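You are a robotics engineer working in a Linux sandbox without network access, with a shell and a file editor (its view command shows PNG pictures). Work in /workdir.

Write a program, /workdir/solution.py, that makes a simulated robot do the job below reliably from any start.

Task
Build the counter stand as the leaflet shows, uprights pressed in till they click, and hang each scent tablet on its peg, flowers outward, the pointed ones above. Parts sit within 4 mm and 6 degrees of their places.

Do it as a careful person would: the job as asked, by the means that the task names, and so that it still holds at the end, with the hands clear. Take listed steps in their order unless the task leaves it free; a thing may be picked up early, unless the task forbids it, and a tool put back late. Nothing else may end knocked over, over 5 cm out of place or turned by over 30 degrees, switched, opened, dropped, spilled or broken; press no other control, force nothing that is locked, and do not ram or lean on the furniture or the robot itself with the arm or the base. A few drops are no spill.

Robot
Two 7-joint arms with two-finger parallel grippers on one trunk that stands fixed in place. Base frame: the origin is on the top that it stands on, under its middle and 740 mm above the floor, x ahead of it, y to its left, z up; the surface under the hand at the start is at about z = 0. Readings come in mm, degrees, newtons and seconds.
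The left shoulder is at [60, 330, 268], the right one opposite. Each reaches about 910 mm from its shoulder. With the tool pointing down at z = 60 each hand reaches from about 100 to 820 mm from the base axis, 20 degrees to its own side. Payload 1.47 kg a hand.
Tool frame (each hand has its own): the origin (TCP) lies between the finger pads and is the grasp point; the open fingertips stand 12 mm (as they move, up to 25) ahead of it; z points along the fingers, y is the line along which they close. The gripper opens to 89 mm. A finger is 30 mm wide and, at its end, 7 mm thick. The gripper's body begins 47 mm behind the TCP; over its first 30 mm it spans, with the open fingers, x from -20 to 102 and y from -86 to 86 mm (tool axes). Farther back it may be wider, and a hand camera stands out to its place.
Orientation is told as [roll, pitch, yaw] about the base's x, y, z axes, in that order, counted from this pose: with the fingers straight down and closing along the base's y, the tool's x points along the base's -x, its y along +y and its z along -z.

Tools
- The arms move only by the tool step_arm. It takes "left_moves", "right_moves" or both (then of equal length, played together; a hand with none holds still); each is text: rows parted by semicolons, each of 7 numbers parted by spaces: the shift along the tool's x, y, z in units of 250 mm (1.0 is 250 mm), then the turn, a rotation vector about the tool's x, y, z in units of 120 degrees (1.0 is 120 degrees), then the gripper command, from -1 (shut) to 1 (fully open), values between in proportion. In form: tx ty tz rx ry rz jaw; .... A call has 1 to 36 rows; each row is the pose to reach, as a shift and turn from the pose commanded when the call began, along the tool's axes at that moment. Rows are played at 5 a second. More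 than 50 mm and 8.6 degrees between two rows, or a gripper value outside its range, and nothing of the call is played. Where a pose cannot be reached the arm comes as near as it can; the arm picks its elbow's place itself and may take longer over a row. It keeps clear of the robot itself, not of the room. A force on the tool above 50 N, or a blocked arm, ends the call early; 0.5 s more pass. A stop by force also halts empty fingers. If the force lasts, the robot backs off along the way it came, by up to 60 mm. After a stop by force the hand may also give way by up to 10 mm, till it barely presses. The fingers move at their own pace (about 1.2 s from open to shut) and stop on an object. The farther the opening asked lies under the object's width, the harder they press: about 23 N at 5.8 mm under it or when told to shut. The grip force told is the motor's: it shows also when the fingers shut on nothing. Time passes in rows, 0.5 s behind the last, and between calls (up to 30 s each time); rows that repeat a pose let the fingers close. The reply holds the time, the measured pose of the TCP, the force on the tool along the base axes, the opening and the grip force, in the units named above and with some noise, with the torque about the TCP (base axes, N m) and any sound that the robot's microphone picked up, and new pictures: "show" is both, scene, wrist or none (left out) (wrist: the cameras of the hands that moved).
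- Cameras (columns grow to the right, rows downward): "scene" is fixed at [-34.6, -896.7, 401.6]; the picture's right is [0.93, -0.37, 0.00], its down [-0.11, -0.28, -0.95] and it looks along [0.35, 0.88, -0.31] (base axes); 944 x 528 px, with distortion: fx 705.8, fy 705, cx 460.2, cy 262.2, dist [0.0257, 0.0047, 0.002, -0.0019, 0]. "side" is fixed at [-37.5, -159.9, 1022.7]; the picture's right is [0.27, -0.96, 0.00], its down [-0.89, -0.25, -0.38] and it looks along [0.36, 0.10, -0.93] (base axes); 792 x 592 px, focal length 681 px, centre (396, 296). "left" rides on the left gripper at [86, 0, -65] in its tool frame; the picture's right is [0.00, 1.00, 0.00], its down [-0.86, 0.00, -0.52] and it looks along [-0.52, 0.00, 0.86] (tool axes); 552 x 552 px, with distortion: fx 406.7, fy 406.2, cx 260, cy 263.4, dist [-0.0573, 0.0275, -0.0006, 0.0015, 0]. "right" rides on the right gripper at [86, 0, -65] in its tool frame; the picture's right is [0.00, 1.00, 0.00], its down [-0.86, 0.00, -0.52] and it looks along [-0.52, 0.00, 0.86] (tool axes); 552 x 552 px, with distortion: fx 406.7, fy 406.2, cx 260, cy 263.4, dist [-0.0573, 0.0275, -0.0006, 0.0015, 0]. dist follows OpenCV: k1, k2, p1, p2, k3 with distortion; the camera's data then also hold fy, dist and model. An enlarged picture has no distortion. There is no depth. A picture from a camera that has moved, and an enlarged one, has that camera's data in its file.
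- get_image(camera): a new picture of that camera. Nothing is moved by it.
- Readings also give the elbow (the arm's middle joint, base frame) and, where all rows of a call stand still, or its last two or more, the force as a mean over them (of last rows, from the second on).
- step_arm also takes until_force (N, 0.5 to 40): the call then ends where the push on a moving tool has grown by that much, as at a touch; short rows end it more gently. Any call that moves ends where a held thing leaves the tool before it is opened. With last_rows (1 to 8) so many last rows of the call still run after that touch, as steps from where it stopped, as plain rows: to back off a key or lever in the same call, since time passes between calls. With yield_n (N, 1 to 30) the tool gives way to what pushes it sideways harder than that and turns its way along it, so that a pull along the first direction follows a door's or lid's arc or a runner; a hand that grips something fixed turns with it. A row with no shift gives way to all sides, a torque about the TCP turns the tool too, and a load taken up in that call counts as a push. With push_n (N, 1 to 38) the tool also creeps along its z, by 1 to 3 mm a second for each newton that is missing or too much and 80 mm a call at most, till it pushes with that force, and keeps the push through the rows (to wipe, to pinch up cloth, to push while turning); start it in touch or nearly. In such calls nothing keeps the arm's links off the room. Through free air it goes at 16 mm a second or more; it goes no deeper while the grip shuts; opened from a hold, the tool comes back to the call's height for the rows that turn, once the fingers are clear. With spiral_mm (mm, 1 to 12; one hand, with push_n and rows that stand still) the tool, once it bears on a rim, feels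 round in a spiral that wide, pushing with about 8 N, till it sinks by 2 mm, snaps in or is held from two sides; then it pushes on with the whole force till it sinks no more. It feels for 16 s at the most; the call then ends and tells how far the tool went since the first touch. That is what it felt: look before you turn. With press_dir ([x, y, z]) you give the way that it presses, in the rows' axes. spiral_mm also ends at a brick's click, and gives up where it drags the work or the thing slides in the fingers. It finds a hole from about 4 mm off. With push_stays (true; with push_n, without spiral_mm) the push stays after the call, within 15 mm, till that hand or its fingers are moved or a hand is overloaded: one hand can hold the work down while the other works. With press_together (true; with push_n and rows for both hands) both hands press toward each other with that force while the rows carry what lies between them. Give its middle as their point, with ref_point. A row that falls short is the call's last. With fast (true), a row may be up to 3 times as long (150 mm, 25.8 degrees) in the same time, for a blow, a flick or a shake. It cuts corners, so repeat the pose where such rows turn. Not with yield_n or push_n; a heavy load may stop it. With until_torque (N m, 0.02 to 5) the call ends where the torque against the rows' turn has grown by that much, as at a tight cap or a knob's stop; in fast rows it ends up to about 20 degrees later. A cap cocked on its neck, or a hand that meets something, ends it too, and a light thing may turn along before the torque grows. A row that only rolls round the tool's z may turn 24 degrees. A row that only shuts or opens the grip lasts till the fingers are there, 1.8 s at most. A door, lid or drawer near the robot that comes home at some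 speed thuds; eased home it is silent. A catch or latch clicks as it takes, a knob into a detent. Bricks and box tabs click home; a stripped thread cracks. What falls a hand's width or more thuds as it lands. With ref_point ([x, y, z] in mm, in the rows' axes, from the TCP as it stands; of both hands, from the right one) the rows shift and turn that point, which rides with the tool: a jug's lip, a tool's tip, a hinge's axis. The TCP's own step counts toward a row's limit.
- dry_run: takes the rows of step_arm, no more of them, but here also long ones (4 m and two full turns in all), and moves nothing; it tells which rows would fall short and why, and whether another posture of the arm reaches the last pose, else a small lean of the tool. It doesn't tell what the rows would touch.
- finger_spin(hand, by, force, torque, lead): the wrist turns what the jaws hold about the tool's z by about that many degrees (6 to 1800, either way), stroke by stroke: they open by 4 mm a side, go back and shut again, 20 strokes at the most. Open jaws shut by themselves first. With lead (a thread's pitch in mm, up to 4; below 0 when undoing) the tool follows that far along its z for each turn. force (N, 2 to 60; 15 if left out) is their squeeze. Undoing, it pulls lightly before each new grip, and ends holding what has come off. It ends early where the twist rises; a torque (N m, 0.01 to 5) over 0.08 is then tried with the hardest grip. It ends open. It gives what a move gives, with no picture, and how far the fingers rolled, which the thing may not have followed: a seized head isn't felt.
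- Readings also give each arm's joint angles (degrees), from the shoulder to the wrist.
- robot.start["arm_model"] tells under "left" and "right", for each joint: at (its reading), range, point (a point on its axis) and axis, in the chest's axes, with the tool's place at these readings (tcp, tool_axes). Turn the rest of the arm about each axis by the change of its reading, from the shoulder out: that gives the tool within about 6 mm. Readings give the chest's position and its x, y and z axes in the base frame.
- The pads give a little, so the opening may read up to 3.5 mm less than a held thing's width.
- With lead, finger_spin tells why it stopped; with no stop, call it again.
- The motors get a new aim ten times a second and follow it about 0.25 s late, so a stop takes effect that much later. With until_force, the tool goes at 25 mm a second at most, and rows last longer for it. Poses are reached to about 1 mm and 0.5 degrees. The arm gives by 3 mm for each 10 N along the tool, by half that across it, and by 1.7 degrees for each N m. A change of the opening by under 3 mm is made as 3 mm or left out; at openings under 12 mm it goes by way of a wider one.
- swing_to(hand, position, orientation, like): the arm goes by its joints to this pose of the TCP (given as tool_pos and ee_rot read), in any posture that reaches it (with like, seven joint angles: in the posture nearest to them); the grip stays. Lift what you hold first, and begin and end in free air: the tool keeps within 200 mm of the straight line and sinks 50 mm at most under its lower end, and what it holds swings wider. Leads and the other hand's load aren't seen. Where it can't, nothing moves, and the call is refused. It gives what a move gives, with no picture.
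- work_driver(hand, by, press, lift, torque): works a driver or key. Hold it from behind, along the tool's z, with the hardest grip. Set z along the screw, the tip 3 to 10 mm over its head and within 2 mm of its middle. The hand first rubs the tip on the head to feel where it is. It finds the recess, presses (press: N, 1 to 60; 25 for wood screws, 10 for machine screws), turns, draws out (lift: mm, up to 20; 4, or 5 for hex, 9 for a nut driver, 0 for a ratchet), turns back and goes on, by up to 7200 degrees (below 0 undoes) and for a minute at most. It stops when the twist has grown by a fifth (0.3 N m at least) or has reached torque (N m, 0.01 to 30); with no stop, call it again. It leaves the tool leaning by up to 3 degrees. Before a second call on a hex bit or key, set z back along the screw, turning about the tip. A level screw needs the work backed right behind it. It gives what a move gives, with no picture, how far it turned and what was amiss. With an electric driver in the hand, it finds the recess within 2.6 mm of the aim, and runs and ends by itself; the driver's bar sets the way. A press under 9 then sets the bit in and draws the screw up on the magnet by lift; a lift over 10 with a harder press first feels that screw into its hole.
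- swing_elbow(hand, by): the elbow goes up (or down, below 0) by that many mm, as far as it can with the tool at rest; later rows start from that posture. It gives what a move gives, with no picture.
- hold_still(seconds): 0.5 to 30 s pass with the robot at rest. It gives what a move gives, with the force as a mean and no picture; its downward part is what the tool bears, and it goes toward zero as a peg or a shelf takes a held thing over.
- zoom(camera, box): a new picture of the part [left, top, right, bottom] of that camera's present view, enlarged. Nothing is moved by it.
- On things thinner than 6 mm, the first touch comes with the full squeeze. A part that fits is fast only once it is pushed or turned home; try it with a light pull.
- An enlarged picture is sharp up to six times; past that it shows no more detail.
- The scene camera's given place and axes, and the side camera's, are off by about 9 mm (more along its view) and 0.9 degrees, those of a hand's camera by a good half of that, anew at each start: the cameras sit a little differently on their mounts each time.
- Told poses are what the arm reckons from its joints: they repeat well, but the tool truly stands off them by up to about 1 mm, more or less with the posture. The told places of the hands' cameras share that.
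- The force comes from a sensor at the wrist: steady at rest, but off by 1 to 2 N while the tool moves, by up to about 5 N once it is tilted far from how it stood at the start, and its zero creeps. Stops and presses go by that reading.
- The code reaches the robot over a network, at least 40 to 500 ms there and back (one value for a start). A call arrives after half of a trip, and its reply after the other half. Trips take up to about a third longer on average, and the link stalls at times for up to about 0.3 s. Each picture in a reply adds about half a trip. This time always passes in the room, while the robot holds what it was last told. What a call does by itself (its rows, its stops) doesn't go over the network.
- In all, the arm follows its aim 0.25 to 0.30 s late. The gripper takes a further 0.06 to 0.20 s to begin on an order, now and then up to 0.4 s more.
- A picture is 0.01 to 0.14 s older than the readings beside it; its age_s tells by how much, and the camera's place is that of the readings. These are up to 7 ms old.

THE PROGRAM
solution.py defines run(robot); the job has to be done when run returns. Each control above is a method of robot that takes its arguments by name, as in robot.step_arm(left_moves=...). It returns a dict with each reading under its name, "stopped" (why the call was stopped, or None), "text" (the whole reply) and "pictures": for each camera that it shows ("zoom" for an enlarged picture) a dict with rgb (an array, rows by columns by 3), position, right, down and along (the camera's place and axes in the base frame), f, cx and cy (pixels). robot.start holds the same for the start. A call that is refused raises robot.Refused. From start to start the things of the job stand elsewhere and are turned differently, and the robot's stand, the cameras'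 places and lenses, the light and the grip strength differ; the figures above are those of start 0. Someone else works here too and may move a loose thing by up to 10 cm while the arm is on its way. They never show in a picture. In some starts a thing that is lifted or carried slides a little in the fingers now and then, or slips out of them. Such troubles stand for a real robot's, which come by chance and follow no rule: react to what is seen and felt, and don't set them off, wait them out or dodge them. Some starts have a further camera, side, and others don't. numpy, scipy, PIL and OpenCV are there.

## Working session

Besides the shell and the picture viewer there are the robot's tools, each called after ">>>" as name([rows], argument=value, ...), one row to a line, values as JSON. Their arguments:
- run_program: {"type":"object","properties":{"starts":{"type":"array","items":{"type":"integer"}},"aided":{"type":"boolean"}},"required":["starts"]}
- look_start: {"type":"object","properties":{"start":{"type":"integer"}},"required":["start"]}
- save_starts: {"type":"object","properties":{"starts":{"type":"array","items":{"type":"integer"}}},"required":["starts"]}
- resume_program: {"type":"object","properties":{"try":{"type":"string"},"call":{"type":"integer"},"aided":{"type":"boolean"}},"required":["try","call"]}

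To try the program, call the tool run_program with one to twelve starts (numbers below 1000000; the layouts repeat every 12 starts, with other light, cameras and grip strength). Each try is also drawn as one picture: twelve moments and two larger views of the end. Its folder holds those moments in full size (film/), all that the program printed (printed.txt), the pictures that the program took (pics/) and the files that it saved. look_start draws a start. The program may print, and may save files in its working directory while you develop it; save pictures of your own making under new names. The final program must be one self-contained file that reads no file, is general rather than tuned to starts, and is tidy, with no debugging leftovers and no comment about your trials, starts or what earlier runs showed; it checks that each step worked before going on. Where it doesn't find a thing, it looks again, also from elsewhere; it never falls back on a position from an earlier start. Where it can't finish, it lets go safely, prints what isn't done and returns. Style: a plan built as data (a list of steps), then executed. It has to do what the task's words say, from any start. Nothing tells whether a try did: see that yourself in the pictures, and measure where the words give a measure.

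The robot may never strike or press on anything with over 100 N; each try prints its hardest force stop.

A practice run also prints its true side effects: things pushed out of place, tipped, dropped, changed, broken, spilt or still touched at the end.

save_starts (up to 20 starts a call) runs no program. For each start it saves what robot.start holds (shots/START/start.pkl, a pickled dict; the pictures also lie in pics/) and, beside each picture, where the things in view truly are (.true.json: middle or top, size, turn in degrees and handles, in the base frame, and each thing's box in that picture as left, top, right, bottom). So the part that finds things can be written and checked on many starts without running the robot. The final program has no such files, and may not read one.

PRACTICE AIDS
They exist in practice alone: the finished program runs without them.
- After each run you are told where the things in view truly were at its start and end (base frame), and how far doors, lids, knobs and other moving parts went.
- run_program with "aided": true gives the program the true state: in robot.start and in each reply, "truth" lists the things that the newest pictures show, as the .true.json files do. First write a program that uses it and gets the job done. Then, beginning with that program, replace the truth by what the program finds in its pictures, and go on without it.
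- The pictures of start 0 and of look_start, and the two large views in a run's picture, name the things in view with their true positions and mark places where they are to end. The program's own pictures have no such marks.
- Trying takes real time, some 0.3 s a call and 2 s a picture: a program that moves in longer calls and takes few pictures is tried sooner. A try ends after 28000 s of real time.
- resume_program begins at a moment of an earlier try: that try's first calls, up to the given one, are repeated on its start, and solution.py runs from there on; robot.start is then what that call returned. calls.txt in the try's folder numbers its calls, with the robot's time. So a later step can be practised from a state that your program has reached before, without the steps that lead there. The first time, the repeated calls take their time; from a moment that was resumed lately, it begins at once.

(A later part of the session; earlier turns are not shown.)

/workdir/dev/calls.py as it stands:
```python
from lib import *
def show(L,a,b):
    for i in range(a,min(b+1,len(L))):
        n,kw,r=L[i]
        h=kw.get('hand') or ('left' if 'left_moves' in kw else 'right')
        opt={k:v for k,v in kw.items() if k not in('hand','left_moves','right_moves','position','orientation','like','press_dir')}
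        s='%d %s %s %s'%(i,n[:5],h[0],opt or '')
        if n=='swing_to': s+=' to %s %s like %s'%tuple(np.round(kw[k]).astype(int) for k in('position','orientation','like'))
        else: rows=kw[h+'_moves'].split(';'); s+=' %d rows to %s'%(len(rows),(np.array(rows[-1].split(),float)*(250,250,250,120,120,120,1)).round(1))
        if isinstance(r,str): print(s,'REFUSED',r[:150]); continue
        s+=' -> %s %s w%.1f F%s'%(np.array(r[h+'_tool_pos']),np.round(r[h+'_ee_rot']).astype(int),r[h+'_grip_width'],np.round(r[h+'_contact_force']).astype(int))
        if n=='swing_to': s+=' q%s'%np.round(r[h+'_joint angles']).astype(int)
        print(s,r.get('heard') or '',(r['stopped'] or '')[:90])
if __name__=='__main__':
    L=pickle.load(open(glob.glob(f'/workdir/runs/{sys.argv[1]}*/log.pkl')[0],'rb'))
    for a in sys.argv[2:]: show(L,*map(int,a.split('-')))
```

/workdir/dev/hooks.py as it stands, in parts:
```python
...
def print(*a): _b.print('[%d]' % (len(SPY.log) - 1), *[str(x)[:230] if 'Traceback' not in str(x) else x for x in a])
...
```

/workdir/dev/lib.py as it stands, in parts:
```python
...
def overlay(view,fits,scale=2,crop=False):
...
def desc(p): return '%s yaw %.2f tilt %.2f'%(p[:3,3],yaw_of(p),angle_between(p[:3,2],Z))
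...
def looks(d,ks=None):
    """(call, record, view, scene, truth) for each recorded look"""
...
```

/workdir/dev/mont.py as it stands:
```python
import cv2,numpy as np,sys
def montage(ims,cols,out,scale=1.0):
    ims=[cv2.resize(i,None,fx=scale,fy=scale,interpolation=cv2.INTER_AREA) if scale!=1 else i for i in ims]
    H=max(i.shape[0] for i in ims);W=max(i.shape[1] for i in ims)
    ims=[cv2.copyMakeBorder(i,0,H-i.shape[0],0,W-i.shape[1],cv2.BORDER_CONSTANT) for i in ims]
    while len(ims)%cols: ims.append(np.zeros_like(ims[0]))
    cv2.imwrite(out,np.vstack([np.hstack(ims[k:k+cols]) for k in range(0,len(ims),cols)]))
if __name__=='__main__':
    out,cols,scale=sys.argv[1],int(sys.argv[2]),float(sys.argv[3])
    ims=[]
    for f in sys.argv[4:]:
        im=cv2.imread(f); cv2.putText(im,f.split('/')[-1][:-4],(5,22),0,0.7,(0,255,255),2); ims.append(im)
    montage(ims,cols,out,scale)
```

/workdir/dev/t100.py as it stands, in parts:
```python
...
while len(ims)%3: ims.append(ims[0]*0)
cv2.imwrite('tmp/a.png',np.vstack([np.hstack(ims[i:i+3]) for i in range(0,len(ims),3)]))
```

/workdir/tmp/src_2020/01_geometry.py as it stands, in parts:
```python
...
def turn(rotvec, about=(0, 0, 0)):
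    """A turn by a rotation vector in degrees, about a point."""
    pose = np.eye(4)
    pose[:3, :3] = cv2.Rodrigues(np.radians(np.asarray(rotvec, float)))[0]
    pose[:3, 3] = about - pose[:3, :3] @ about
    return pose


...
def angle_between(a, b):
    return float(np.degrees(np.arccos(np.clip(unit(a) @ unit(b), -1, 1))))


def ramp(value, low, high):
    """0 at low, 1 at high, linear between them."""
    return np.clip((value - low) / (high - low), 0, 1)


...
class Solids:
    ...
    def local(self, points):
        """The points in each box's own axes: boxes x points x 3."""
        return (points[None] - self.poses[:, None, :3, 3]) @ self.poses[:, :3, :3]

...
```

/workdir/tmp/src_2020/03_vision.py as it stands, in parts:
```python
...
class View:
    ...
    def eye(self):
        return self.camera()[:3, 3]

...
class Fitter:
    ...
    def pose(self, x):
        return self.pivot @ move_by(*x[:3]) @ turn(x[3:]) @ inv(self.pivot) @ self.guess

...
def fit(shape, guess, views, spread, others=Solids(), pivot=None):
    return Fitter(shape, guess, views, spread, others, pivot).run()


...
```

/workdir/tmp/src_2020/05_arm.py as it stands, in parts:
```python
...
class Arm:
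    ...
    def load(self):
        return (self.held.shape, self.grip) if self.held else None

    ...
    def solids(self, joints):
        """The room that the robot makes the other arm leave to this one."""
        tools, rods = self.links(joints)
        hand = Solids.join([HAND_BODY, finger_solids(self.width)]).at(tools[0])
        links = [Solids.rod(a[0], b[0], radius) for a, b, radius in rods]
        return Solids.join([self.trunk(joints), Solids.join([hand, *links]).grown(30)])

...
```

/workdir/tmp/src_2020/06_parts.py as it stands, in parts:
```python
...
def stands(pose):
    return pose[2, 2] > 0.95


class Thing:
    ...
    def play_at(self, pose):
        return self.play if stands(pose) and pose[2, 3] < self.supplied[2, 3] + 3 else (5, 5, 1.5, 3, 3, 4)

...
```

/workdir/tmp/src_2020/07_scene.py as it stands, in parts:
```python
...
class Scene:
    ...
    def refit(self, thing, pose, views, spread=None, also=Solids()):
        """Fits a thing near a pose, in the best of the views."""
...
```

```bash
cd /workdir && export OMP_NUM_THREADS=1; python3 dev/calls.py 033_start183 147-265 | cut -c1-190 | grep -v "^[0-9]* swing" | head -100
```

```text
147 step_ l {'until_force': 25} 7 rows to [  0.  -0. -35.   0.   0.   0.  -1.] -> [232.3 -15.6  65.1] [   0    0 -120] w17.9 F[ 0  0 -2]  
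148 step_ l  5 rows to [   0.   -0. -110.    0.    0.    0.   -1.] -> [232.  -15.9 175.5] [   0    0 -120] w17.9 F[0 0 0]  
150 step_ l  6 rows to [ 0.  0.  0.  0.  0.  0. -1.] -> [232.  -15.7 175.2] [   0    0 -120] w0.0 F[ 0  0 -1]  
151 step_ l  2 rows to [0. 0. 0. 0. 0. 0. 1.] -> [232.1 -15.7 175. ] [   0    0 -120] w88.8 F[ 0  0 -1]  
153 step_ l {'show': 'wrist'} 1 rows to [0. 0. 0. 0. 0. 0. 1.] -> [191.4  17.9 283.5] [  0   5 -40] w88.8 F[ 0 -1 -1]  
156 step_ l {'show': 'wrist'} 1 rows to [0. 0. 0. 0. 0. 0. 1.] -> [123.9 -55.9 264.6] [ 0 -8 20] w88.8 F[0 0 0]  
158 step_ l {'show': 'wrist'} 1 rows to [0. 0. 0. 0. 0. 0. 1.] -> [223.2 -68.1 283.5] [ 0  5 80] w88.8 F[0 0 0]  
159 step_ l  2 rows to [ 0.   0.   0.   0.   0.   0.  -0.1] -> [223.3 -68.1 283.4] [ 0  5 80] w40.0 F[0 0 0]  
161 step_ l {'show': 'wrist'} 1 rows to [ 0.   0.   0.   0.   0.   0.  -0.1] -> [224.7 -11.5 167.6] [ 0  0 59] w40.0 F[ 0 -1  0]  
162 step_ l  5 rows to [ -0.2   0.3 110.1  -0.2  -0.1   0.2  -0.1] -> [224.6 -10.9  56.6] [ 0  0 59] w40.0 F[0 0 0]  
163 step_ l {'show': 'wrist'} 1 rows to [ 0.   0.   0.   0.   0.   0.  -0.1] -> [224.6 -10.9  57. ] [ 0  0 59] w40.0 F[ 0 -1  0]  
164 step_ l {'until_force': 8} 7 rows to [ 0.4 -0.4 27.3  0.1  0.1 -0.2 -0.1] -> [224.7 -11.7  29.6] [ 0  0 59] w40.0 F[ 0 -1  0]  
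165 step_ l  2 rows to [ 0.  0.  0.  0.  0.  0. -1.] -> [224.7 -11.7  29.8] [ 0  0 59] w17.9 F[0 0 0]  
166 step_ l {'until_force': 25} 7 rows to [  0.   0. -35.   0.   0.   0.  -1.] -> [224.6 -12.2  65. ] [ 0  0 59] w17.9 F[ 0 -1 -2]  
167 step_ l  5 rows to [   0.    0. -110.    0.    0.    0.   -1.] -> [224.8 -11.6 173.4] [ 0  0 59] w0.0 F[ 0  0 -1]  stopped in row 5 (left hand): the held thing left the tool; the command
168 step_ l  6 rows to [ 0.  0.  0.  0.  0.  0. -1.] -> [224.8 -11.6 173.3] [ 0  0 59] w0.0 F[ 0 -1 -1]  
169 step_ l  16 rows to [ 0.   0.  -1.5  0.   0.   0.  -1. ] -> [224.2 -11.3 174.8] [ 0  0 59] w0.0 F[ 0 -1 -1]  
170 step_ l  2 rows to [0. 0. 0. 0. 0. 0. 1.] -> [224.3 -11.5 174.6] [ 0  0 59] w88.4 F[ 0 -1 -1]  
172 step_ l {'show': 'wrist'} 1 rows to [0. 0. 0. 0. 0. 0. 1.] -> [156.4  75.6 266.5] [  0  -7 -52] w88.4 F[ 0 -1 -1]  
176 step_ l {'show': 'wrist'} 1 rows to [0. 0. 0. 0. 0. 0. 1.] -> [123.1 -66.2 264.8] [ 0 -8 28] w88.4 F[0 0 0]  
178 step_ l {'show': 'wrist'} 1 rows to [0. 0. 0. 0. 0. 0. 1.] -> [189.2 -50.8 284. ] [ 0  5 48] w88.4 F[ 0 -1  0]  
179 step_ l  2 rows to [ 0.   0.   0.   0.   0.   0.  -0.1] -> [189.1 -50.9 283.9] [ 0  5 48] w40.0 F[ 0 -1 -1]  
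181 step_ l {'show': 'wrist'} 1 rows to [ 0.   0.   0.   0.   0.   0.  -0.1] -> [284.2 -46.2 166.6] [   0    0 -116] w40.0 F[ 0 -1  0]  
182 step_ l  5 rows to [ -2.9  -0.2 109.8  -0.2   0.3   0.   -0.1] -> [283.2 -48.2  57.3] [   0    0 -116] w40.0 F[ 0 -1  0]  
183 step_ l {'show': 'wrist'} 1 rows to [ 0.   0.   0.   0.   0.   0.  -0.1] -> [283.  -48.   57.6] [   0    0 -116] w40.0 F[ 0 -1 -1]  
184 step_ l  8 rows to [   3.5    0.4 -110.    -0.    -0.    -0.    -0.1] -> [284.  -45.9 166.9] [   0    0 -116] w40.0 F[ 0 -1 -1]  
185 step_ l  2 rows to [0. 0. 0. 0. 0. 0. 1.] -> [283.9 -46.  167.1] [   0    0 -116] w88.8 F[ 0 -1 -1]  
187 step_ l {'show': 'wrist'} 1 rows to [0. 0. 0. 0. 0. 0. 1.] -> [205.9  29.8 277.5] [  0  -7 -47] w88.8 F[ 0 -1  0]  
189 step_ l {'show': 'wrist'} 1 rows to [0. 0. 0. 0. 0. 0. 1.] -> [166.6 -37.3 275.9] [ 0 -8 -7] w88.8 F[0 0 0]  
191 step_ l {'show': 'wrist'} 1 rows to [0. 0. 0. 0. 0. 0. 1.] -> [ 257.5 -127.7  366.1] [ 0  5 72] w88.8 F[ 0 -1 -1]  
192 step_ l  2 rows to [ 0.   0.   0.   0.   0.   0.  -0.1] -> [ 257.5 -127.7  366.1] [ 0  5 72] w40.0 F[ 0 -1 -1]  
194 step_ l {'show': 'wrist'} 1 rows to [ 0.   0.   0.   0.   0.   0.  -0.1] -> [283.7 -46.3 168. ] [   0    0 -116] w40.0 F[ 0 -1  0]  
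195 step_ l  5 rows to [ -0.5  -0.  110.7  -0.    0.2  -0.2  -0.1] -> [283.1 -46.6  56.8] [   0    0 -116] w40.0 F[0 0 0]  
196 step_ l {'show': 'wrist'} 1 rows to [ 0.   0.   0.   0.   0.   0.  -0.1] -> [282.8 -46.4  56.6] [   0    0 -116] w40.0 F[ 0 -1  0]  
197 step_ l {'until_force': 8} 7 rows to [-1.1  0.7 27.3  0.1  0.   0.2 -0.1] -> [283.1 -47.6  29.5] [   0    0 -116] w40.0 F[ 0  0 -1]  
198 step_ l  2 rows to [ 0.  0.  0.  0.  0.  0. -1.] -> [283.3 -47.2  29.3] [   0    0 -116] w17.9 F[0 0 0]  
199 step_ l {'until_force': 25} 8 rows to [  0.   0. -35.   0.   0.   0.  -1.] -> [283.6 -47.8  64.4] [   0    0 -116] w17.9 F[ 0  0 -2]  
200 step_ l  5 rows to [   0.    0. -110.    0.    0.    0.   -1.] -> [283.2 -48.3 174.9] [   0    0 -116] w17.9 F[ 0 -1 -2]  
202 step_ l {'show': 'wrist'} 1 rows to [ 0.  0.  0.  0.  0.  0. -1.] -> [401.5 -14.8 295.9] [ 0  0 84] w17.9 F[ 0 -1 -2]  
203 step_ l  5 rows to [  1.5   0.1 110.4  -0.    0.1  -0.2  -1. ] -> [400.8 -16.8 185.3] [ 0  0 84] w17.9 F[ 0 -1 -1]  
204 step_ l {'until_force': 8.0} 7 rows to [ 0.  0. 30.  0.  0.  0. -1.] -> [401.1 -16.7 155.6] [ 0  0 84] w17.9 F[ 0 -1 -1]  
205 step_ l {'show': 'wrist'} 1 rows to [ 0.  0.  0.  0.  0.  0. -1.] -> [401.1 -16.8 155.9] [ 0  0 84] w17.9 F[ 0 -1 -1]  
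206 step_ l {'until_force': 8.0} 1 rows to [-1.  -0.2  0.5  0.1  0.1  0.3 -1. ] -> [401.6 -16.  155.3] [ 0  0 84] w17.9 F[ 0 -1 -1]  
207 step_ l {'until_force': 9, 'yield_n': 2} 19 rows to [ 0.   0.  27.9  0.   0.   0.  -1. ] -> [401.8 -14.8 131. ] [ 0  0 84] w17.9 F[0 0 0]  stopped in row 19 (left hand): the force on the
208 step_ l  2 rows to [ 0.   0.   0.   0.   0.   0.  -0.2] -> [401.8 -14.8 130.9] [ 0  0 84] w34.5 F[ 0 -1 -1]  
209 step_ l  10 rows to [  -0.1   -0.1 -138.    -0.     0.    -0.    -0.2] -> [401.9 -14.9 269.7] [ 0  0 84] w34.5 F[ 0 -1 -1]  
210 step_ l {'show': 'wrist'} 1 rows to [ 0.   0.   0.   0.   0.   0.  -0.2] -> [402.  -14.8 269.2] [ 0  0 84] w34.5 F[ 0 -1 -1]  
211 step_ l  2 rows to [ 0.   0.   0.   0.   0.   0.  -0.1] -> [402.  -14.8 269.2] [ 0  0 84] w40.4 F[ 0 -1  0]  
213 step_ l {'show': 'wrist'} 1 rows to [ 0.   0.   0.   0.   0.   0.  -0.1] -> [400.8 -25.5 286. ] [  0 -15  84] w40.4 F[ 0 -1  0]  
214 step_ l  5 rows to [ 28.7  -2.1 106.8  -1.3  -0.    0.1  -0.1] -> [402.7 -25.6 175.1] [  2 -15  84] w40.4 F[ 0 -1  0]  
215 step_ l {'show': 'wrist'} 1 rows to [ 0.   0.   0.   0.   0.   0.  -0.1] -> [402.3 -25.6 175.4] [  2 -15  84] w40.4 F[ 0 -1  0]  
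216 step_ l {'until_force': 8} 9 rows to [ 2.8 -0.4 37.4  1.6 -1.7 -0.  -0.1] -> [402.3 -18.5 138.8] [  0 -17  84] w40.4 F[0 0 0]  
217 step_ l  2 rows to [ 0.  0.  0.  0.  0.  0. -1.] -> [402.1 -18.3 138.7] [  0 -17  84] w17.9 F[-1  0  0]  
218 step_ l {'until_force': 25} 13 rows to [-14.3   0.5 -53.1   0.    0.    0.   -1. ] -> [401.2 -20.6 193.6] [  0 -17  84] w17.9 F[ 0 -1 -2]  
219 step_ l  5 rows to [ -28.8    0.8 -106.2    0.     0.     0.    -1. ] -> [400.2 -23.2 303.6] [  0 -17  84] w17.9 F[ 0 -1 -2]  
221 step_ l {'show': 'wrist'} 1 rows to [ 0.  0.  0.  0.  0.  0. -1.] -> [401.1 -15.3 298.4] [  0 -15  84] w17.9 F[ 0 -1 -1]  
222 step_ l  5 rows to [ 29.8  -0.4 101.3   0.2  -1.8   0.3  -1. ] -> [401.7 -17.2 193. ] [  0 -17  84] w17.9 F[ 0  0 -1]  
223 step_ l {'until_force': 8.0} 7 rows to [ 8.7 -0.  28.7  0.   0.   0.  -1. ] -> [401.9 -17.5 162.6] [  0 -17  84] w17.9 F[ 0 -1 -1]  
224 step_ l {'show': 'wrist'} 1 rows to [ 0.  0.  0.  0.  0.  0. -1.] -> [401.8 -17.5 162.9] [  0 -17  84] w17.9 F[ 0 -1 -1]  
225 step_ l {'until_force': 8.0} 1 rows to [ 0.3  0.3  0.1 -0.   0.2 -0.1 -1. ] -> [401.9 -17.4 162.7] [  0 -17  84] w17.9 F[ 0  0 -1]  
226 step_ l {'until_force': 9, 'yield_n': 2} 19 rows to [ 8.1  0.  26.8  0.   0.   0.  -1. ] -> [401.8 -18.  138.5] [  0 -17  84] w17.9 F[0 1 5]  
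227 step_ l  2 rows to [ 0.   0.   0.   0.   0.   0.  -0.2] -> [401.8 -18.  138.5] [  0 -17  84] w33.5 F[ 0 -1  0]  
228 step_ l  11 rows to [ -28.6   -0.1 -142.6   -0.     0.    -0.    -0.2] -> [399.9 -30.9 279.4] [  0 -17  84] w33.5 F[ 0  0 -1]  
229 step_ l {'show': 'wrist'} 1 rows to [ 0.   0.   0.   0.   0.   0.  -0.2] -> [399.9 -31.  279.8] [  0 -17  84] w33.5 F[ 0 -1 -1]  
230 step_ r  2 rows to [ 0.   0.   0.   0.   0.   0.  -0.1] -> [ -36.8 -860.2  400.6] [ -7 -16  -6] w39.6 F[0 0 0]  
239 step_ r {'show': 'wrist'} 1 rows to [ 0.   0.   0.   0.   0.   0.  -0.1] -> [402.5 -16.1 274.2] [  0   0 -96] w39.6 F[0 0 0]  
240 step_ r  5 rows to [  0.8   0.3 109.1   1.6  -0.8   0.3  -0.1] -> [401.9 -15.5 165.2] [ -2  -1 -96] w39.6 F[0 0 0]  
241 step_ r {'show': 'wrist'} 1 rows to [ 0.   0.   0.   0.   0.   0.  -0.1] -> [402.5 -14.6 165.2] [ -2  -1 -96] w39.6 F[0 0 0]  
242 step_ r {'until_force': 8} 7 rows to [-1.1  1.2 29.   0.6  2.5  0.2 -0.1] -> [402.5 -15.7 136.6] [ -2   2 -96] w39.6 F[0 0 0]  
243 step_ r  2 rows to [ 0.  0.  0.  0.  0.  0. -1.] -> [402.5 -15.7 136.6] [ -2   2 -96] w17.9 F[0 0 0]  
244 step_ r {'until_force': 25} 13 rows to [  0.   -0.3 -55.    0.    0.    0.   -1. ] -> [404.7 -17.8 191.4] [ -2   2 -96] w17.9 F[ 0  0 -1]  
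245 step_ r  5 rows to [   0.2   -0.4 -110.     0.     0.     0.    -1. ] -> [407.7 -21.  300.9] [ -2   2 -96] w17.9 F[ 0  0 -1]  
247 step_ r {'show': 'wrist'} 1 rows to [ 0.  0.  0.  0.  0.  0. -1.] -> [401.6 -14.7 296. ] [  0   0 -96] w17.9 F[ 0  0 -1]  
248 step_ r  5 rows to [ -0.   -1.1 109.6  -0.1   0.1  -0.5  -1. ] -> [400.9 -14.8 186.8] [  0   0 -96] w17.9 F[ 0  0 -1]  
249 step_ r {'until_force': 8.0} 7 rows to [ 0.1 -0.  30.   0.   0.   0.  -1. ] -> [400.9 -14.6 156.4] [  0   0 -96] w17.9 F[ 1  0 -1]  
250 step_ r {'show': 'wrist'} 1 rows to [ 0.  0.  0.  0.  0.  0. -1.] -> [400.9 -14.6 156.5] [  0   0 -96] w17.9 F[ 1  0 -1]  
251 step_ r  6 rows to [ 0.  0.  0.  0.  0.  0. -1.] -> [400.9 -14.6 156.6] [  0   0 -96] w17.9 F[ 1  0 -1]  
252 step_ r  12 rows to [  -0.3    1.  -139.6    0.     0.1    0.3   -1. ] -> [401.2 -15.7 296. ] [  0   0 -96] w17.9 F[ 0  0 -1]  
254 step_ r {'show': 'wrist'} 1 rows to [ 0.  0.  0.  0.  0.  0. -1.] -> [402.2 -10.8 302.9] [  0   2 -96] w17.9 F[ 0  0 -1]  
255 step_ r  5 rows to [ -4.4   0.  109.9  -0.2  -0.3   0.1  -1. ] -> [402.6 -10.9 191.9] [  0   2 -96] w17.9 F[ 0  0 -1]  
256 step_ r {'until_force': 8.0} 6 rows to [-1. -0. 30.  0.  0.  0. -1.] -> [402.5 -10.7 161.9] [  0   2 -96] w17.9 F[ 0  0 -1]  
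257 step_ r {'show': 'wrist'} 1 rows to [ 0.  0.  0.  0.  0.  0. -1.] -> [402.5 -10.7 162.3] [  0   2 -96] w17.9 F[ 0  0 -1]  
258 step_ r {'until_force': 8.0} 1 rows to [-0.1 -0.5 -0.3  0.1  0.2  0.2 -1. ] -> [402.5 -10.7 162.9] [  0   2 -96] w17.9 F[ 0  0 -1]  
259 step_ r {'until_force': 9, 'yield_n': 2} 19 rows to [-1.1 -0.  28.2  0.   0.   0.  -1. ] -> [402.4 -10.8 156.2] [  0   2 -96] w17.9 F[ 0 -1  0]  stopped in row 9 (right hand): the force 
260 step_ r {'until_force': 9, 'yield_n': 2} 15 rows to [-0.8 -0.1 21.6  0.   0.   0.  -1. ] -> [402.5 -10.7 156.2] [  0   2 -96] w17.9 F[ 0 -1  1]  stopped in row 5 (right hand): the force 
261 step_ r {'push_n': 8, 'spiral_mm': 5} 3 rows to [ 0.  0.  0.  0.  0.  0. -1.] -> [401.3 -15.  136.2] [  1   2 -96] w17.9 F[0 0 0]  stopped in row 3 (right hand): it sank and bears again,
262 step_ r  2 rows to [ 0.   0.   0.   0.   0.   0.  -0.2] -> [401.3 -15.  136.2] [  1   2 -96] w34.5 F[0 0 0]  
263 step_ r  10 rows to [   4.3    0.2 -132.9    0.    -0.    -0.    -0.2] -> [399.6 -15.1 269.2] [  1   2 -96] w34.5 F[0 0 0]  
264 step_ r {'show': 'wrist'} 1 rows to [ 0.   0.   0.   0.   0.   0.  -0.2] -> [399.6 -14.9 268.9] [  1   2 -96] w34.5 F[ 0  0 -1]  
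265 step_ r  2 rows to [ 0.   0.   0.   0.   0.   0.  -0.1] -> [399.6 -14.9 268.9] [  1   2 -96] w40.4 F[0 0 0]  
```

```bash
cd /workdir && export OMP_NUM_THREADS=1; cat > dev/t103.py <<'EOF'
from lib import *
d=sys.argv[1]; ks=range(int(sys.argv[2]),int(sys.argv[3])); name=sys.argv[4]
ims=[]
for k,r,v,S,truth in looks(d,ks):
    part=S.by[name]; pose=part.pose
    if r['held']==name: pose=r['tool']@r['grip']
    print(k,r['arm'],r['caller'],r['held'],desc(pose) if pose is not None else None, pose[:3,1].round(1) if pose is not None else '')
    fs=[]
    if pose is not None:
        fs=[fit(part.shape,pose,[v],(.01,)*6,S.solids(part,holders=False))]
    im=overlay(v,fs,1); cv2.putText(im,str(k),(5,20),0,.7,(0,0,255),2); ims.append(cv2.resize(im,None,fx=.7,fy=.7,interpolation=cv2.INTER_AREA))
while len(ims)%5: ims.append(ims[0]*0)
cv2.imwrite('tmp/a.png',np.vstack([np.hstack(ims[i:i+5]) for i in range(0,len(ims),5)]))
EOF
python3 dev/t103.py 033_start183 139 265 "plain rail"
```

```text
139 left seat None [232.85 -16.45   0.85] yaw -120.20 tilt 0.02 [ 0.9 -0.5 -0. ]
142 left sight_part None [232.85 -16.45   0.85] yaw -120.20 tilt 0.02 [ 0.9 -0.5 -0. ]
144 left sight_part None [233.   -15.89   0.95] yaw -120.15 tilt 0.05 [ 0.9 -0.5 -0. ]
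153 left views_of None None 
156 left views_of None None 
158 left views_of None None 
161 left sight_part None [224.91 -11.41   0.25] yaw -120.95 tilt 0.02 [ 0.9 -0.5 -0. ]
163 left sight_part None [224.76 -11.56   0.5 ] yaw -120.93 tilt 0.02 [ 0.9 -0.5 -0. ]
172 left views_of None None 
176 left views_of None None 
178 left views_of None None 
181 left sight_part None [284.2  -46.1   -0.14] yaw 64.19 tilt 0.09 [-0.9  0.4 -0. ]
183 left sight_part None [282.46 -48.91  -0.17] yaw 64.16 tilt 0.11 [-0.9  0.4 -0. ]
187 left views_of None None 
189 left views_of None None 
191 left views_of None None 
194 left sight_part None [283.59 -46.14   0.38] yaw 64.18 tilt 0.03 [-0.9  0.4 -0. ]
196 left sight_part None [283.27 -47.11   0.31] yaw 64.19 tilt 0.02 [-0.9  0.4 -0. ]
202 left seat plain rail [401.56 -14.7  266.9 ] yaw -96.00 tilt 0.22 [ 1.  -0.1  0. ]
205 left seat plain rail [401.27 -15.79 127.4 ] yaw -95.51 tilt 0.16 [ 1.  -0.1 -0. ]
210 left seat None [401.91 -13.88 102.66] yaw -95.87 tilt 0.14 [ 1.  -0.1 -0. ]
213 left sight_part None [401.53 -16.1  109.33] yaw -95.89 tilt 0.46 [ 1.  -0.1 -0. ]
215 left sight_part None [401.27 -16.18 108.8 ] yaw -95.86 tilt 1.62 [ 1.  -0.1 -0. ]
221 left seat plain rail [401.05 -15.24 266.9 ] yaw -95.67 tilt 0.14 [ 1.  -0.1 -0. ]
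224 left seat plain rail [402.23 -15.02 127.01] yaw -95.80 tilt 0.27 [ 1.  -0.1  0. ]
229 left seat None [402.26 -15.61 102.75] yaw -95.73 tilt 0.16 [ 1.  -0.1  0. ]
239 right sight_part None [402.06 -15.13 107.59] yaw -95.70 tilt 0.23 [ 1.  -0.1 -0. ]
241 right sight_part None [401.23 -15.34 108.17] yaw -95.84 tilt 1.74 [ 1.  -0.1 -0. ]
247 right seat plain rail [401.59 -14.75 267.  ] yaw -96.00 tilt 0.10 [ 1.  -0.1 -0. ]
250 right seat plain rail [401.38 -15.2  127.22] yaw -95.95 tilt 0.41 [ 1.  -0.1 -0. ]
254 right seat plain rail [401.36 -14.96 267.25] yaw -95.68 tilt 0.20 [ 1.  -0.1 -0. ]
257 right seat plain rail [401.87 -15.1  126.43] yaw -95.77 tilt 0.18 [ 1.  -0.1  0. ]
264 right seat None [401.01 -19.53 100.55] yaw -95.74 tilt 0.83 [ 1.  -0.1  0. ]
```

View /workdir/tmp/a.png

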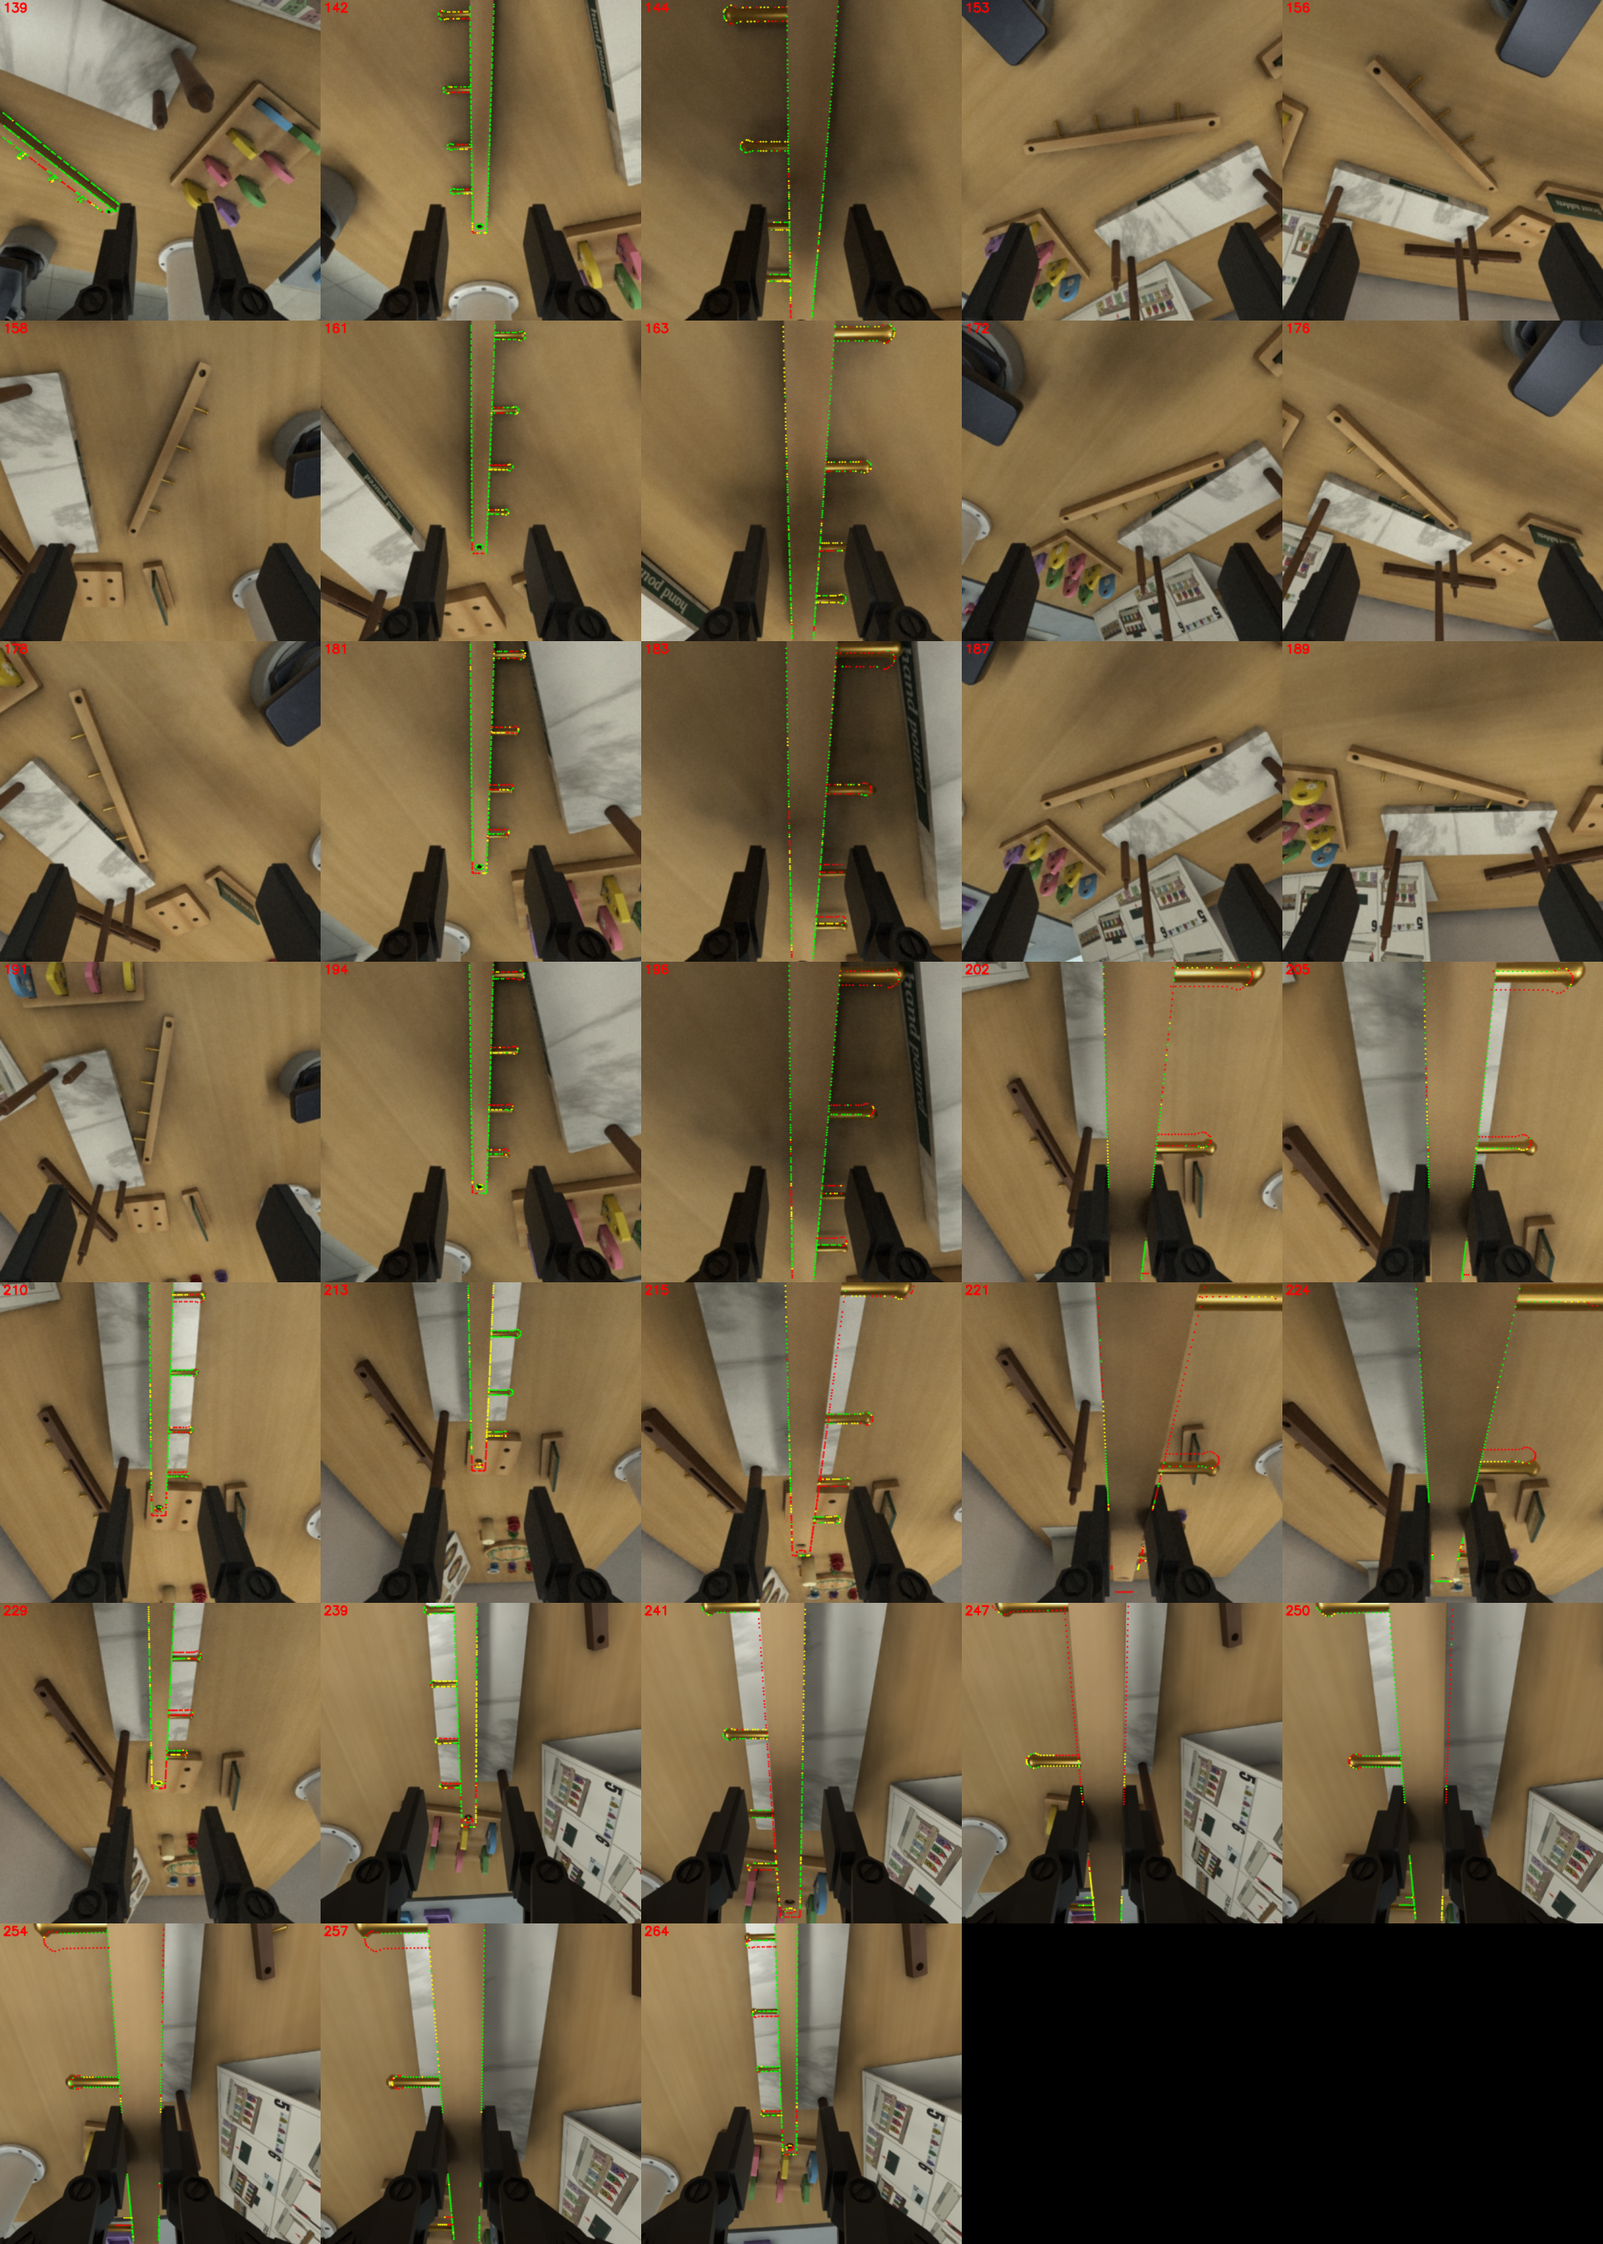

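```bash
cd /workdir && export OMP_NUM_THREADS=1; sed -n 1,30p src/02_shapes.py; cat dev/mc.py; grep -i rail tmp/m0.txt | head -30; ls tmp/*.txt
```

```text
# ---------------------------------------------------------------- what the parts look like

BASE_TOP = 24.0
SOCKET_X = 138.0                          # the uprights stand this far from the middle
ROW_Y = {"lower": -12.0, "upper": 42.0}   # the rails' lines on the base
RAIL_Z = {"lower": 102.0, "upper": 186.0}  # the uprights' shoulders, which carry the rails
RAIL_WIDTH, RAIL_HEIGHT = 18.0, 22.0
PEG_XS = (-92.25, -30.75, 30.75, 92.25)
PEG_Z, PEG_TIP = 8.5, 35.0                # above the rail's foot, ahead of its middle
FOOT_TENON, TOP_TENON = 16.0, 20.0
TABLET_WIDTH, TABLET_HEIGHT, EYELET_Z = 42.0, 62.0, 49.0
HANG_AHEAD, HANG_DROP = 18.0, 3.0         # a hanging tablet's eyelet: ahead of the rail, under the peg
SIGN_HEIGHT, SLOT_DEPTH = 50.0, 9.0
SAMPLE_STEP = 1.5


def circle(radius, x=0.0, y=0.0, start=0.0, end=360.0, count=24):
    a = np.radians(np.linspace(start, end, count, endpoint=end - start < 360))
    return np.column_stack([x + radius * np.cos(a), y + radius * np.sin(a)])


def oblong(length, width, corner=0.0):
    signs = ((1, 1), (-1, 1), (-1, -1), (1, -1))
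    return np.vstack([circle(corner, sx * (length / 2 - corner), sy * (width / 2 - corner),
                             90 * k, 90 * k + 90, 4 if corner else 1)
                      for k, (sx, sy) in enumerate(signs)])


# Monte Carlo: can the planner bring a fallen part to its seat?   mc.py kind seed count
from t29 import *
def chain(job,p):
    pl,S=job.planner,job.scene; out=[]
    for n in range(4):
        try: arm,g,w,suits=pl.choose(p)
        except Setback: return out+['NONE']
        for a in job.rig.arms: a.resting=a is not arm
        arm.joints=w.joints; out.append('%s%d'%(arm.name[0],p.grasps.index(g)))
        p.pose=None
        if pl.way_to_seat(arm,p,inv(g.tool),g.width): return out+['ok']
        st=pl.way_to_stopover(arm,p,inv(g.tool),g.width,suits)
        if st is None: return out+['NOSTOP']
        p.pose=st.part_pose; out.append('up' if stands(p.pose) else 'lie')
    return out+['LOOP']
def case(kind,seed):
    rnd=np.random.default_rng(seed); d=SURVEYS[rnd.integers(len(SURVEYS))]
    job,S=setup(d); n=int(rnd.choice({'t':range(6,14),'u':range(4),'r':(4,5),'s':(14,)}[kind[0]]))
    for q in S.parts[:n]: q.placed=True; S.put(q,q.goal)
    p=S.parts[n]; a,b=p.centre(p.pose),p.centre(p.goal); p.pose=None
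    rest=p.rests[int(kind[1:] or 0)]; solids=S.solids()
    for _ in range(500):
        at=a+(b-a)*rnd.random()+rnd.normal(size=3)*50
        pose=placed(at[0],at[1],0,rnd.uniform(-180,180))@move_by(*-(carry(rest,p.shape.centre)*(1,1,0)))@rest
        if kind[0] in 'ts' and rnd.random()<.5: pose=pose@turn(180*Z)
        c=carry(inv(S.base.pose),p.centre(pose))
        if abs(c[0])<140 and abs(c[1])<48: pose=shifted(pose,24*Z)
        if Solids.join([solids,FIXTURES,*(a.column.grown(-25) for a in job.rig.arms)]).gap(carry_balls(pose,p.shape.balls))>-.2: break
    p.pose=pose; return d,job,S,p
if __name__=='__main__':
    kind=sys.argv[1]
    for seed in range(int(sys.argv[2]),int(sys.argv[2])+int(sys.argv[3])):
        d,job,S,p=case(kind,seed); c=p.centre(p.pose); g=S.solids(p).gap(carry_balls(p.pose,p.shape.balls)+(0,0,3,0)); t=time.process_time()
        print(kind,seed,d[4:],p.name,c.round(),'gap %.0f'%g,' '.join(chain(job,p)),'%.0fs'%(time.process_time()-t),flush=True)
tmp/m0.txt
tmp/m1.txt
tmp/m2.txt
tmp/mc_a.txt
tmp/mc_b.txt
tmp/mc_t.txt
tmp/mc_t2.txt
tmp/o1.txt
tmp/o2.txt
tmp/o3.txt
tmp/rep108.txt
tmp/rep114.txt
```

```bash
cd /workdir && export OMP_NUM_THREADS=1; cat > dev/t104.py <<'EOF'
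# upright against upside-down fits of rails, in the views of searches
from lib import *
def pegs(f):
    n=s=0
    for e,off,clear in f.matches:
        m=(e.local[:,1]<-10.5); n+=m.sum(); s+=(clear*ramp(np.abs(off),1.8,.8))[m].sum()
    return s/max(n,1)
runs=sorted(glob.glob('/workdir/runs/0[23][0-9]_*'))[int(sys.argv[1])::2]
for d in runs:
    try: rec=pickle.load(open(d+'/rec.pkl','rb'))
    except Exception: continue
    ks=sorted(rec); name=d.split('/')[-1]
    for i,k in enumerate(ks):
        r=rec[k]
        for rail in ('plain rail','slotted rail'):
            if r['caller']=='sight_part' and r['part']==rail and i>3 and rec[ks[i-1]]['caller']=='views_of' and rec[ks[i-1]]['things'][rail][0] is None and r['surveyed']:
                j=i-1
                while rec[ks[j-1]]['caller']=='views_of' and i-j<3: j-=1
                L=list(looks(name,ks[j:i+1])); V=[l[2] for l in L[:-1]]; S=L[-1][3]; p=S.by[rail]; pose=p.pose
                if pose[2,3]>30: continue
                out=[]
                for g in (pose,pose@turn(180*Y,p.shape.centre)):
                    pl=np.array(p.play_at(g)); f=S.refit(p,g,V,pl*(1,1,1,1,1,3)); f=S.refit(p,f.pose,V,pl/2); out.append((f.score,pegs(f),f.pose[2,3]))
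                print(name,k,rail,len(V),'tilt %.0f'%angle_between(pose[:3,2],Z),np.round(out[0],2),np.round(out[1],2),flush=True)
EOF
(python3 dev/t104.py 0 > tmp/o1.txt &  python3 dev/t104.py 1 > tmp/o2.txt; wait); cat tmp/o1.txt tmp/o2.txt
```

```text
023_start140 174 slotted rail 3 tilt 0 [0.89 0.84 1.04] [ 0.86  0.76 22.9 ]
024_start150 169 slotted rail 3 tilt 0 [0.92 0.74 0.87] [ 0.89  0.61 22.87]
025_start158 178 slotted rail 3 tilt 0 [0.89 0.71 0.99] [ 0.88  0.56 23.21]
028_start166 174 slotted rail 3 tilt 0 [0.92 0.77 0.35] [ 0.9   0.72 22.05]
033_start183 161 plain rail 3 tilt 0 [0.83 0.79 0.26] [ 0.79  0.66 22.13]
033_start183 181 plain rail 3 tilt 0 [ 0.9   0.53 -0.13] [ 0.92  0.66 21.84]
033_start183 194 plain rail 3 tilt 0 [0.88 0.59 0.38] [ 0.92  0.7  22.99]
024_start149 175 slotted rail 3 tilt 0 [0.88 0.83 0.98] [ 0.85  0.59 23.46]
028_start165 155 plain rail 2 tilt 0 [0.84 0.52 0.16] [ 0.84  0.54 21.46]
033_start180 179 plain rail 3 tilt 93 [0.82 0.75 9.23] [0.73 0.41 8.03]
```

```bash
cd /workdir && export OMP_NUM_THREADS=1; cat > dev/t105.py <<'EOF'
# upright against upside-down fits of rails, in single close views
from lib import *
def pegs(f):
    n=s=0
    for e,off,clear in f.matches:
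        m=(e.local[:,1]<-10.5); n+=m.sum(); s+=(clear*ramp(np.abs(off),1.8,.8))[m].sum()
    return s/max(n,1)
runs=sorted(glob.glob('/workdir/runs/0[23][0-9]_*'))[::-1][int(sys.argv[1]):44:2]
for d in runs:
    try: rec=pickle.load(open(d+'/rec.pkl','rb'))
    except Exception: continue
    name=d.split('/')[-1]; ks=[k for k,r in rec.items() if r['caller']=='sight_part' and 'rail' in r['part']]
    for k,r,v,S,_ in looks(name,ks):
        p=S.by[r['part']]; pose=p.pose
        if pose is None or not stands(pose): continue
        out=[]
        for g in (pose,pose@turn(180*Y,p.shape.centre)):
            f=S.refit(p,g,[v],p.play_at(pose)); out.append((f.score,pegs(f)))
        print(name,k,p.name[:5],'%.0f'%(v.eye[2]-pose[2,3]),'%.0f'%pose[2,3],*np.round(out[0],2),*np.round(out[1],2),flush=True)
EOF
(python3 dev/t105.py 0 > tmp/o1.txt &  python3 dev/t105.py 1 > tmp/o2.txt; wait); cat tmp/o1.txt tmp/o2.txt | awk '{printf "%s  %.2f %.2f\n",$0,$8-$6,$9-$7}' > tmp/o3.txt; wc -l tmp/o3.txt; echo far; awk '$4>170' tmp/o3.txt | sort -k11 -g -r | head -14; echo near;  awk '$4<=170' tmp/o3.txt | sort -k11 -g -r | head -14
```

```text
178 tmp/o3.txt
far
025_start152 160 slott 240 -1 0.87 0.54 0.87 0.83  0.00 0.29
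033_start185 141 plain 233 -0 0.78 0.4 0.8 0.57  0.02 0.17
028_start162 156 slott 240 -1 0.86 0.58 0.85 0.75  -0.01 0.17
025_start153 159 slott 229 -1 0.86 0.38 0.86 0.55  0.00 0.17
028_start167 161 slott 240 -1 0.88 0.6 0.83 0.74  -0.05 0.14
024_start146 171 slott 234 -0 0.82 0.41 0.81 0.52  -0.01 0.11
024_start149 162 slott 237 -1 0.84 0.47 0.76 0.57  -0.08 0.10
029_start168 158 slott 228 -1 0.93 0.81 0.89 0.88  -0.04 0.07
029_start171 162 slott 229 -0 0.87 0.53 0.87 0.59  0.00 0.06
025_start153 140 plain 229 0 0.81 0.38 0.83 0.44  0.02 0.06
024_start149 175 slott 238 -0 0.88 0.61 0.84 0.66  -0.04 0.05
028_start165 140 plain 232 1 0.83 0.46 0.84 0.5  0.01 0.04
028_start165 176 slott 232 -0 0.88 0.54 0.87 0.57  -0.01 0.03
025_start158 178 slott 237 -0 0.87 0.49 0.85 0.52  -0.02 0.03
near
033_start183 215 plain 102 109 0.55 0.46 0.7 0.79  0.15 0.33
033_start183 196 plain 118 0 0.73 0.38 0.81 0.63  0.08 0.25
033_start183 183 plain 120 -0 0.71 0.37 0.76 0.52  0.05 0.15
033_start183 241 plain 126 108 0.76 0.69 0.86 0.81  0.10 0.12
028_start165 155 plain 148 0 0.9 0.62 0.86 0.7  -0.04 0.08
024_start146 154 plain 125 0 0.87 0.67 0.84 0.71  -0.03 0.04
028_start166 163 slott 129 1 0.58 0.45 0.66 0.48  0.08 0.03
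025_start156 145 plain 123 1 0.13 0.13 0.13 0.13  0.00 0.00
028_start165 142 plain 123 1 0.05 0.02 0.05 0.01  0.00 -0.01
025_start152 143 plain 129 -0 0.88 0.51 0.85 0.49  -0.03 -0.02
024_start150 158 slott 118 0 0.18 0.19 0.24 0.15  0.06 -0.04
024_start149 164 slott 128 -1 0.44 0.33 0.48 0.28  0.04 -0.05
026_start156 13 plain 124 0 0.83 0.53 0.81 0.46  -0.02 -0.07
029_start179 143 plain 119 -0 0.88 0.64 0.83 0.49  -0.05 -0.15
```

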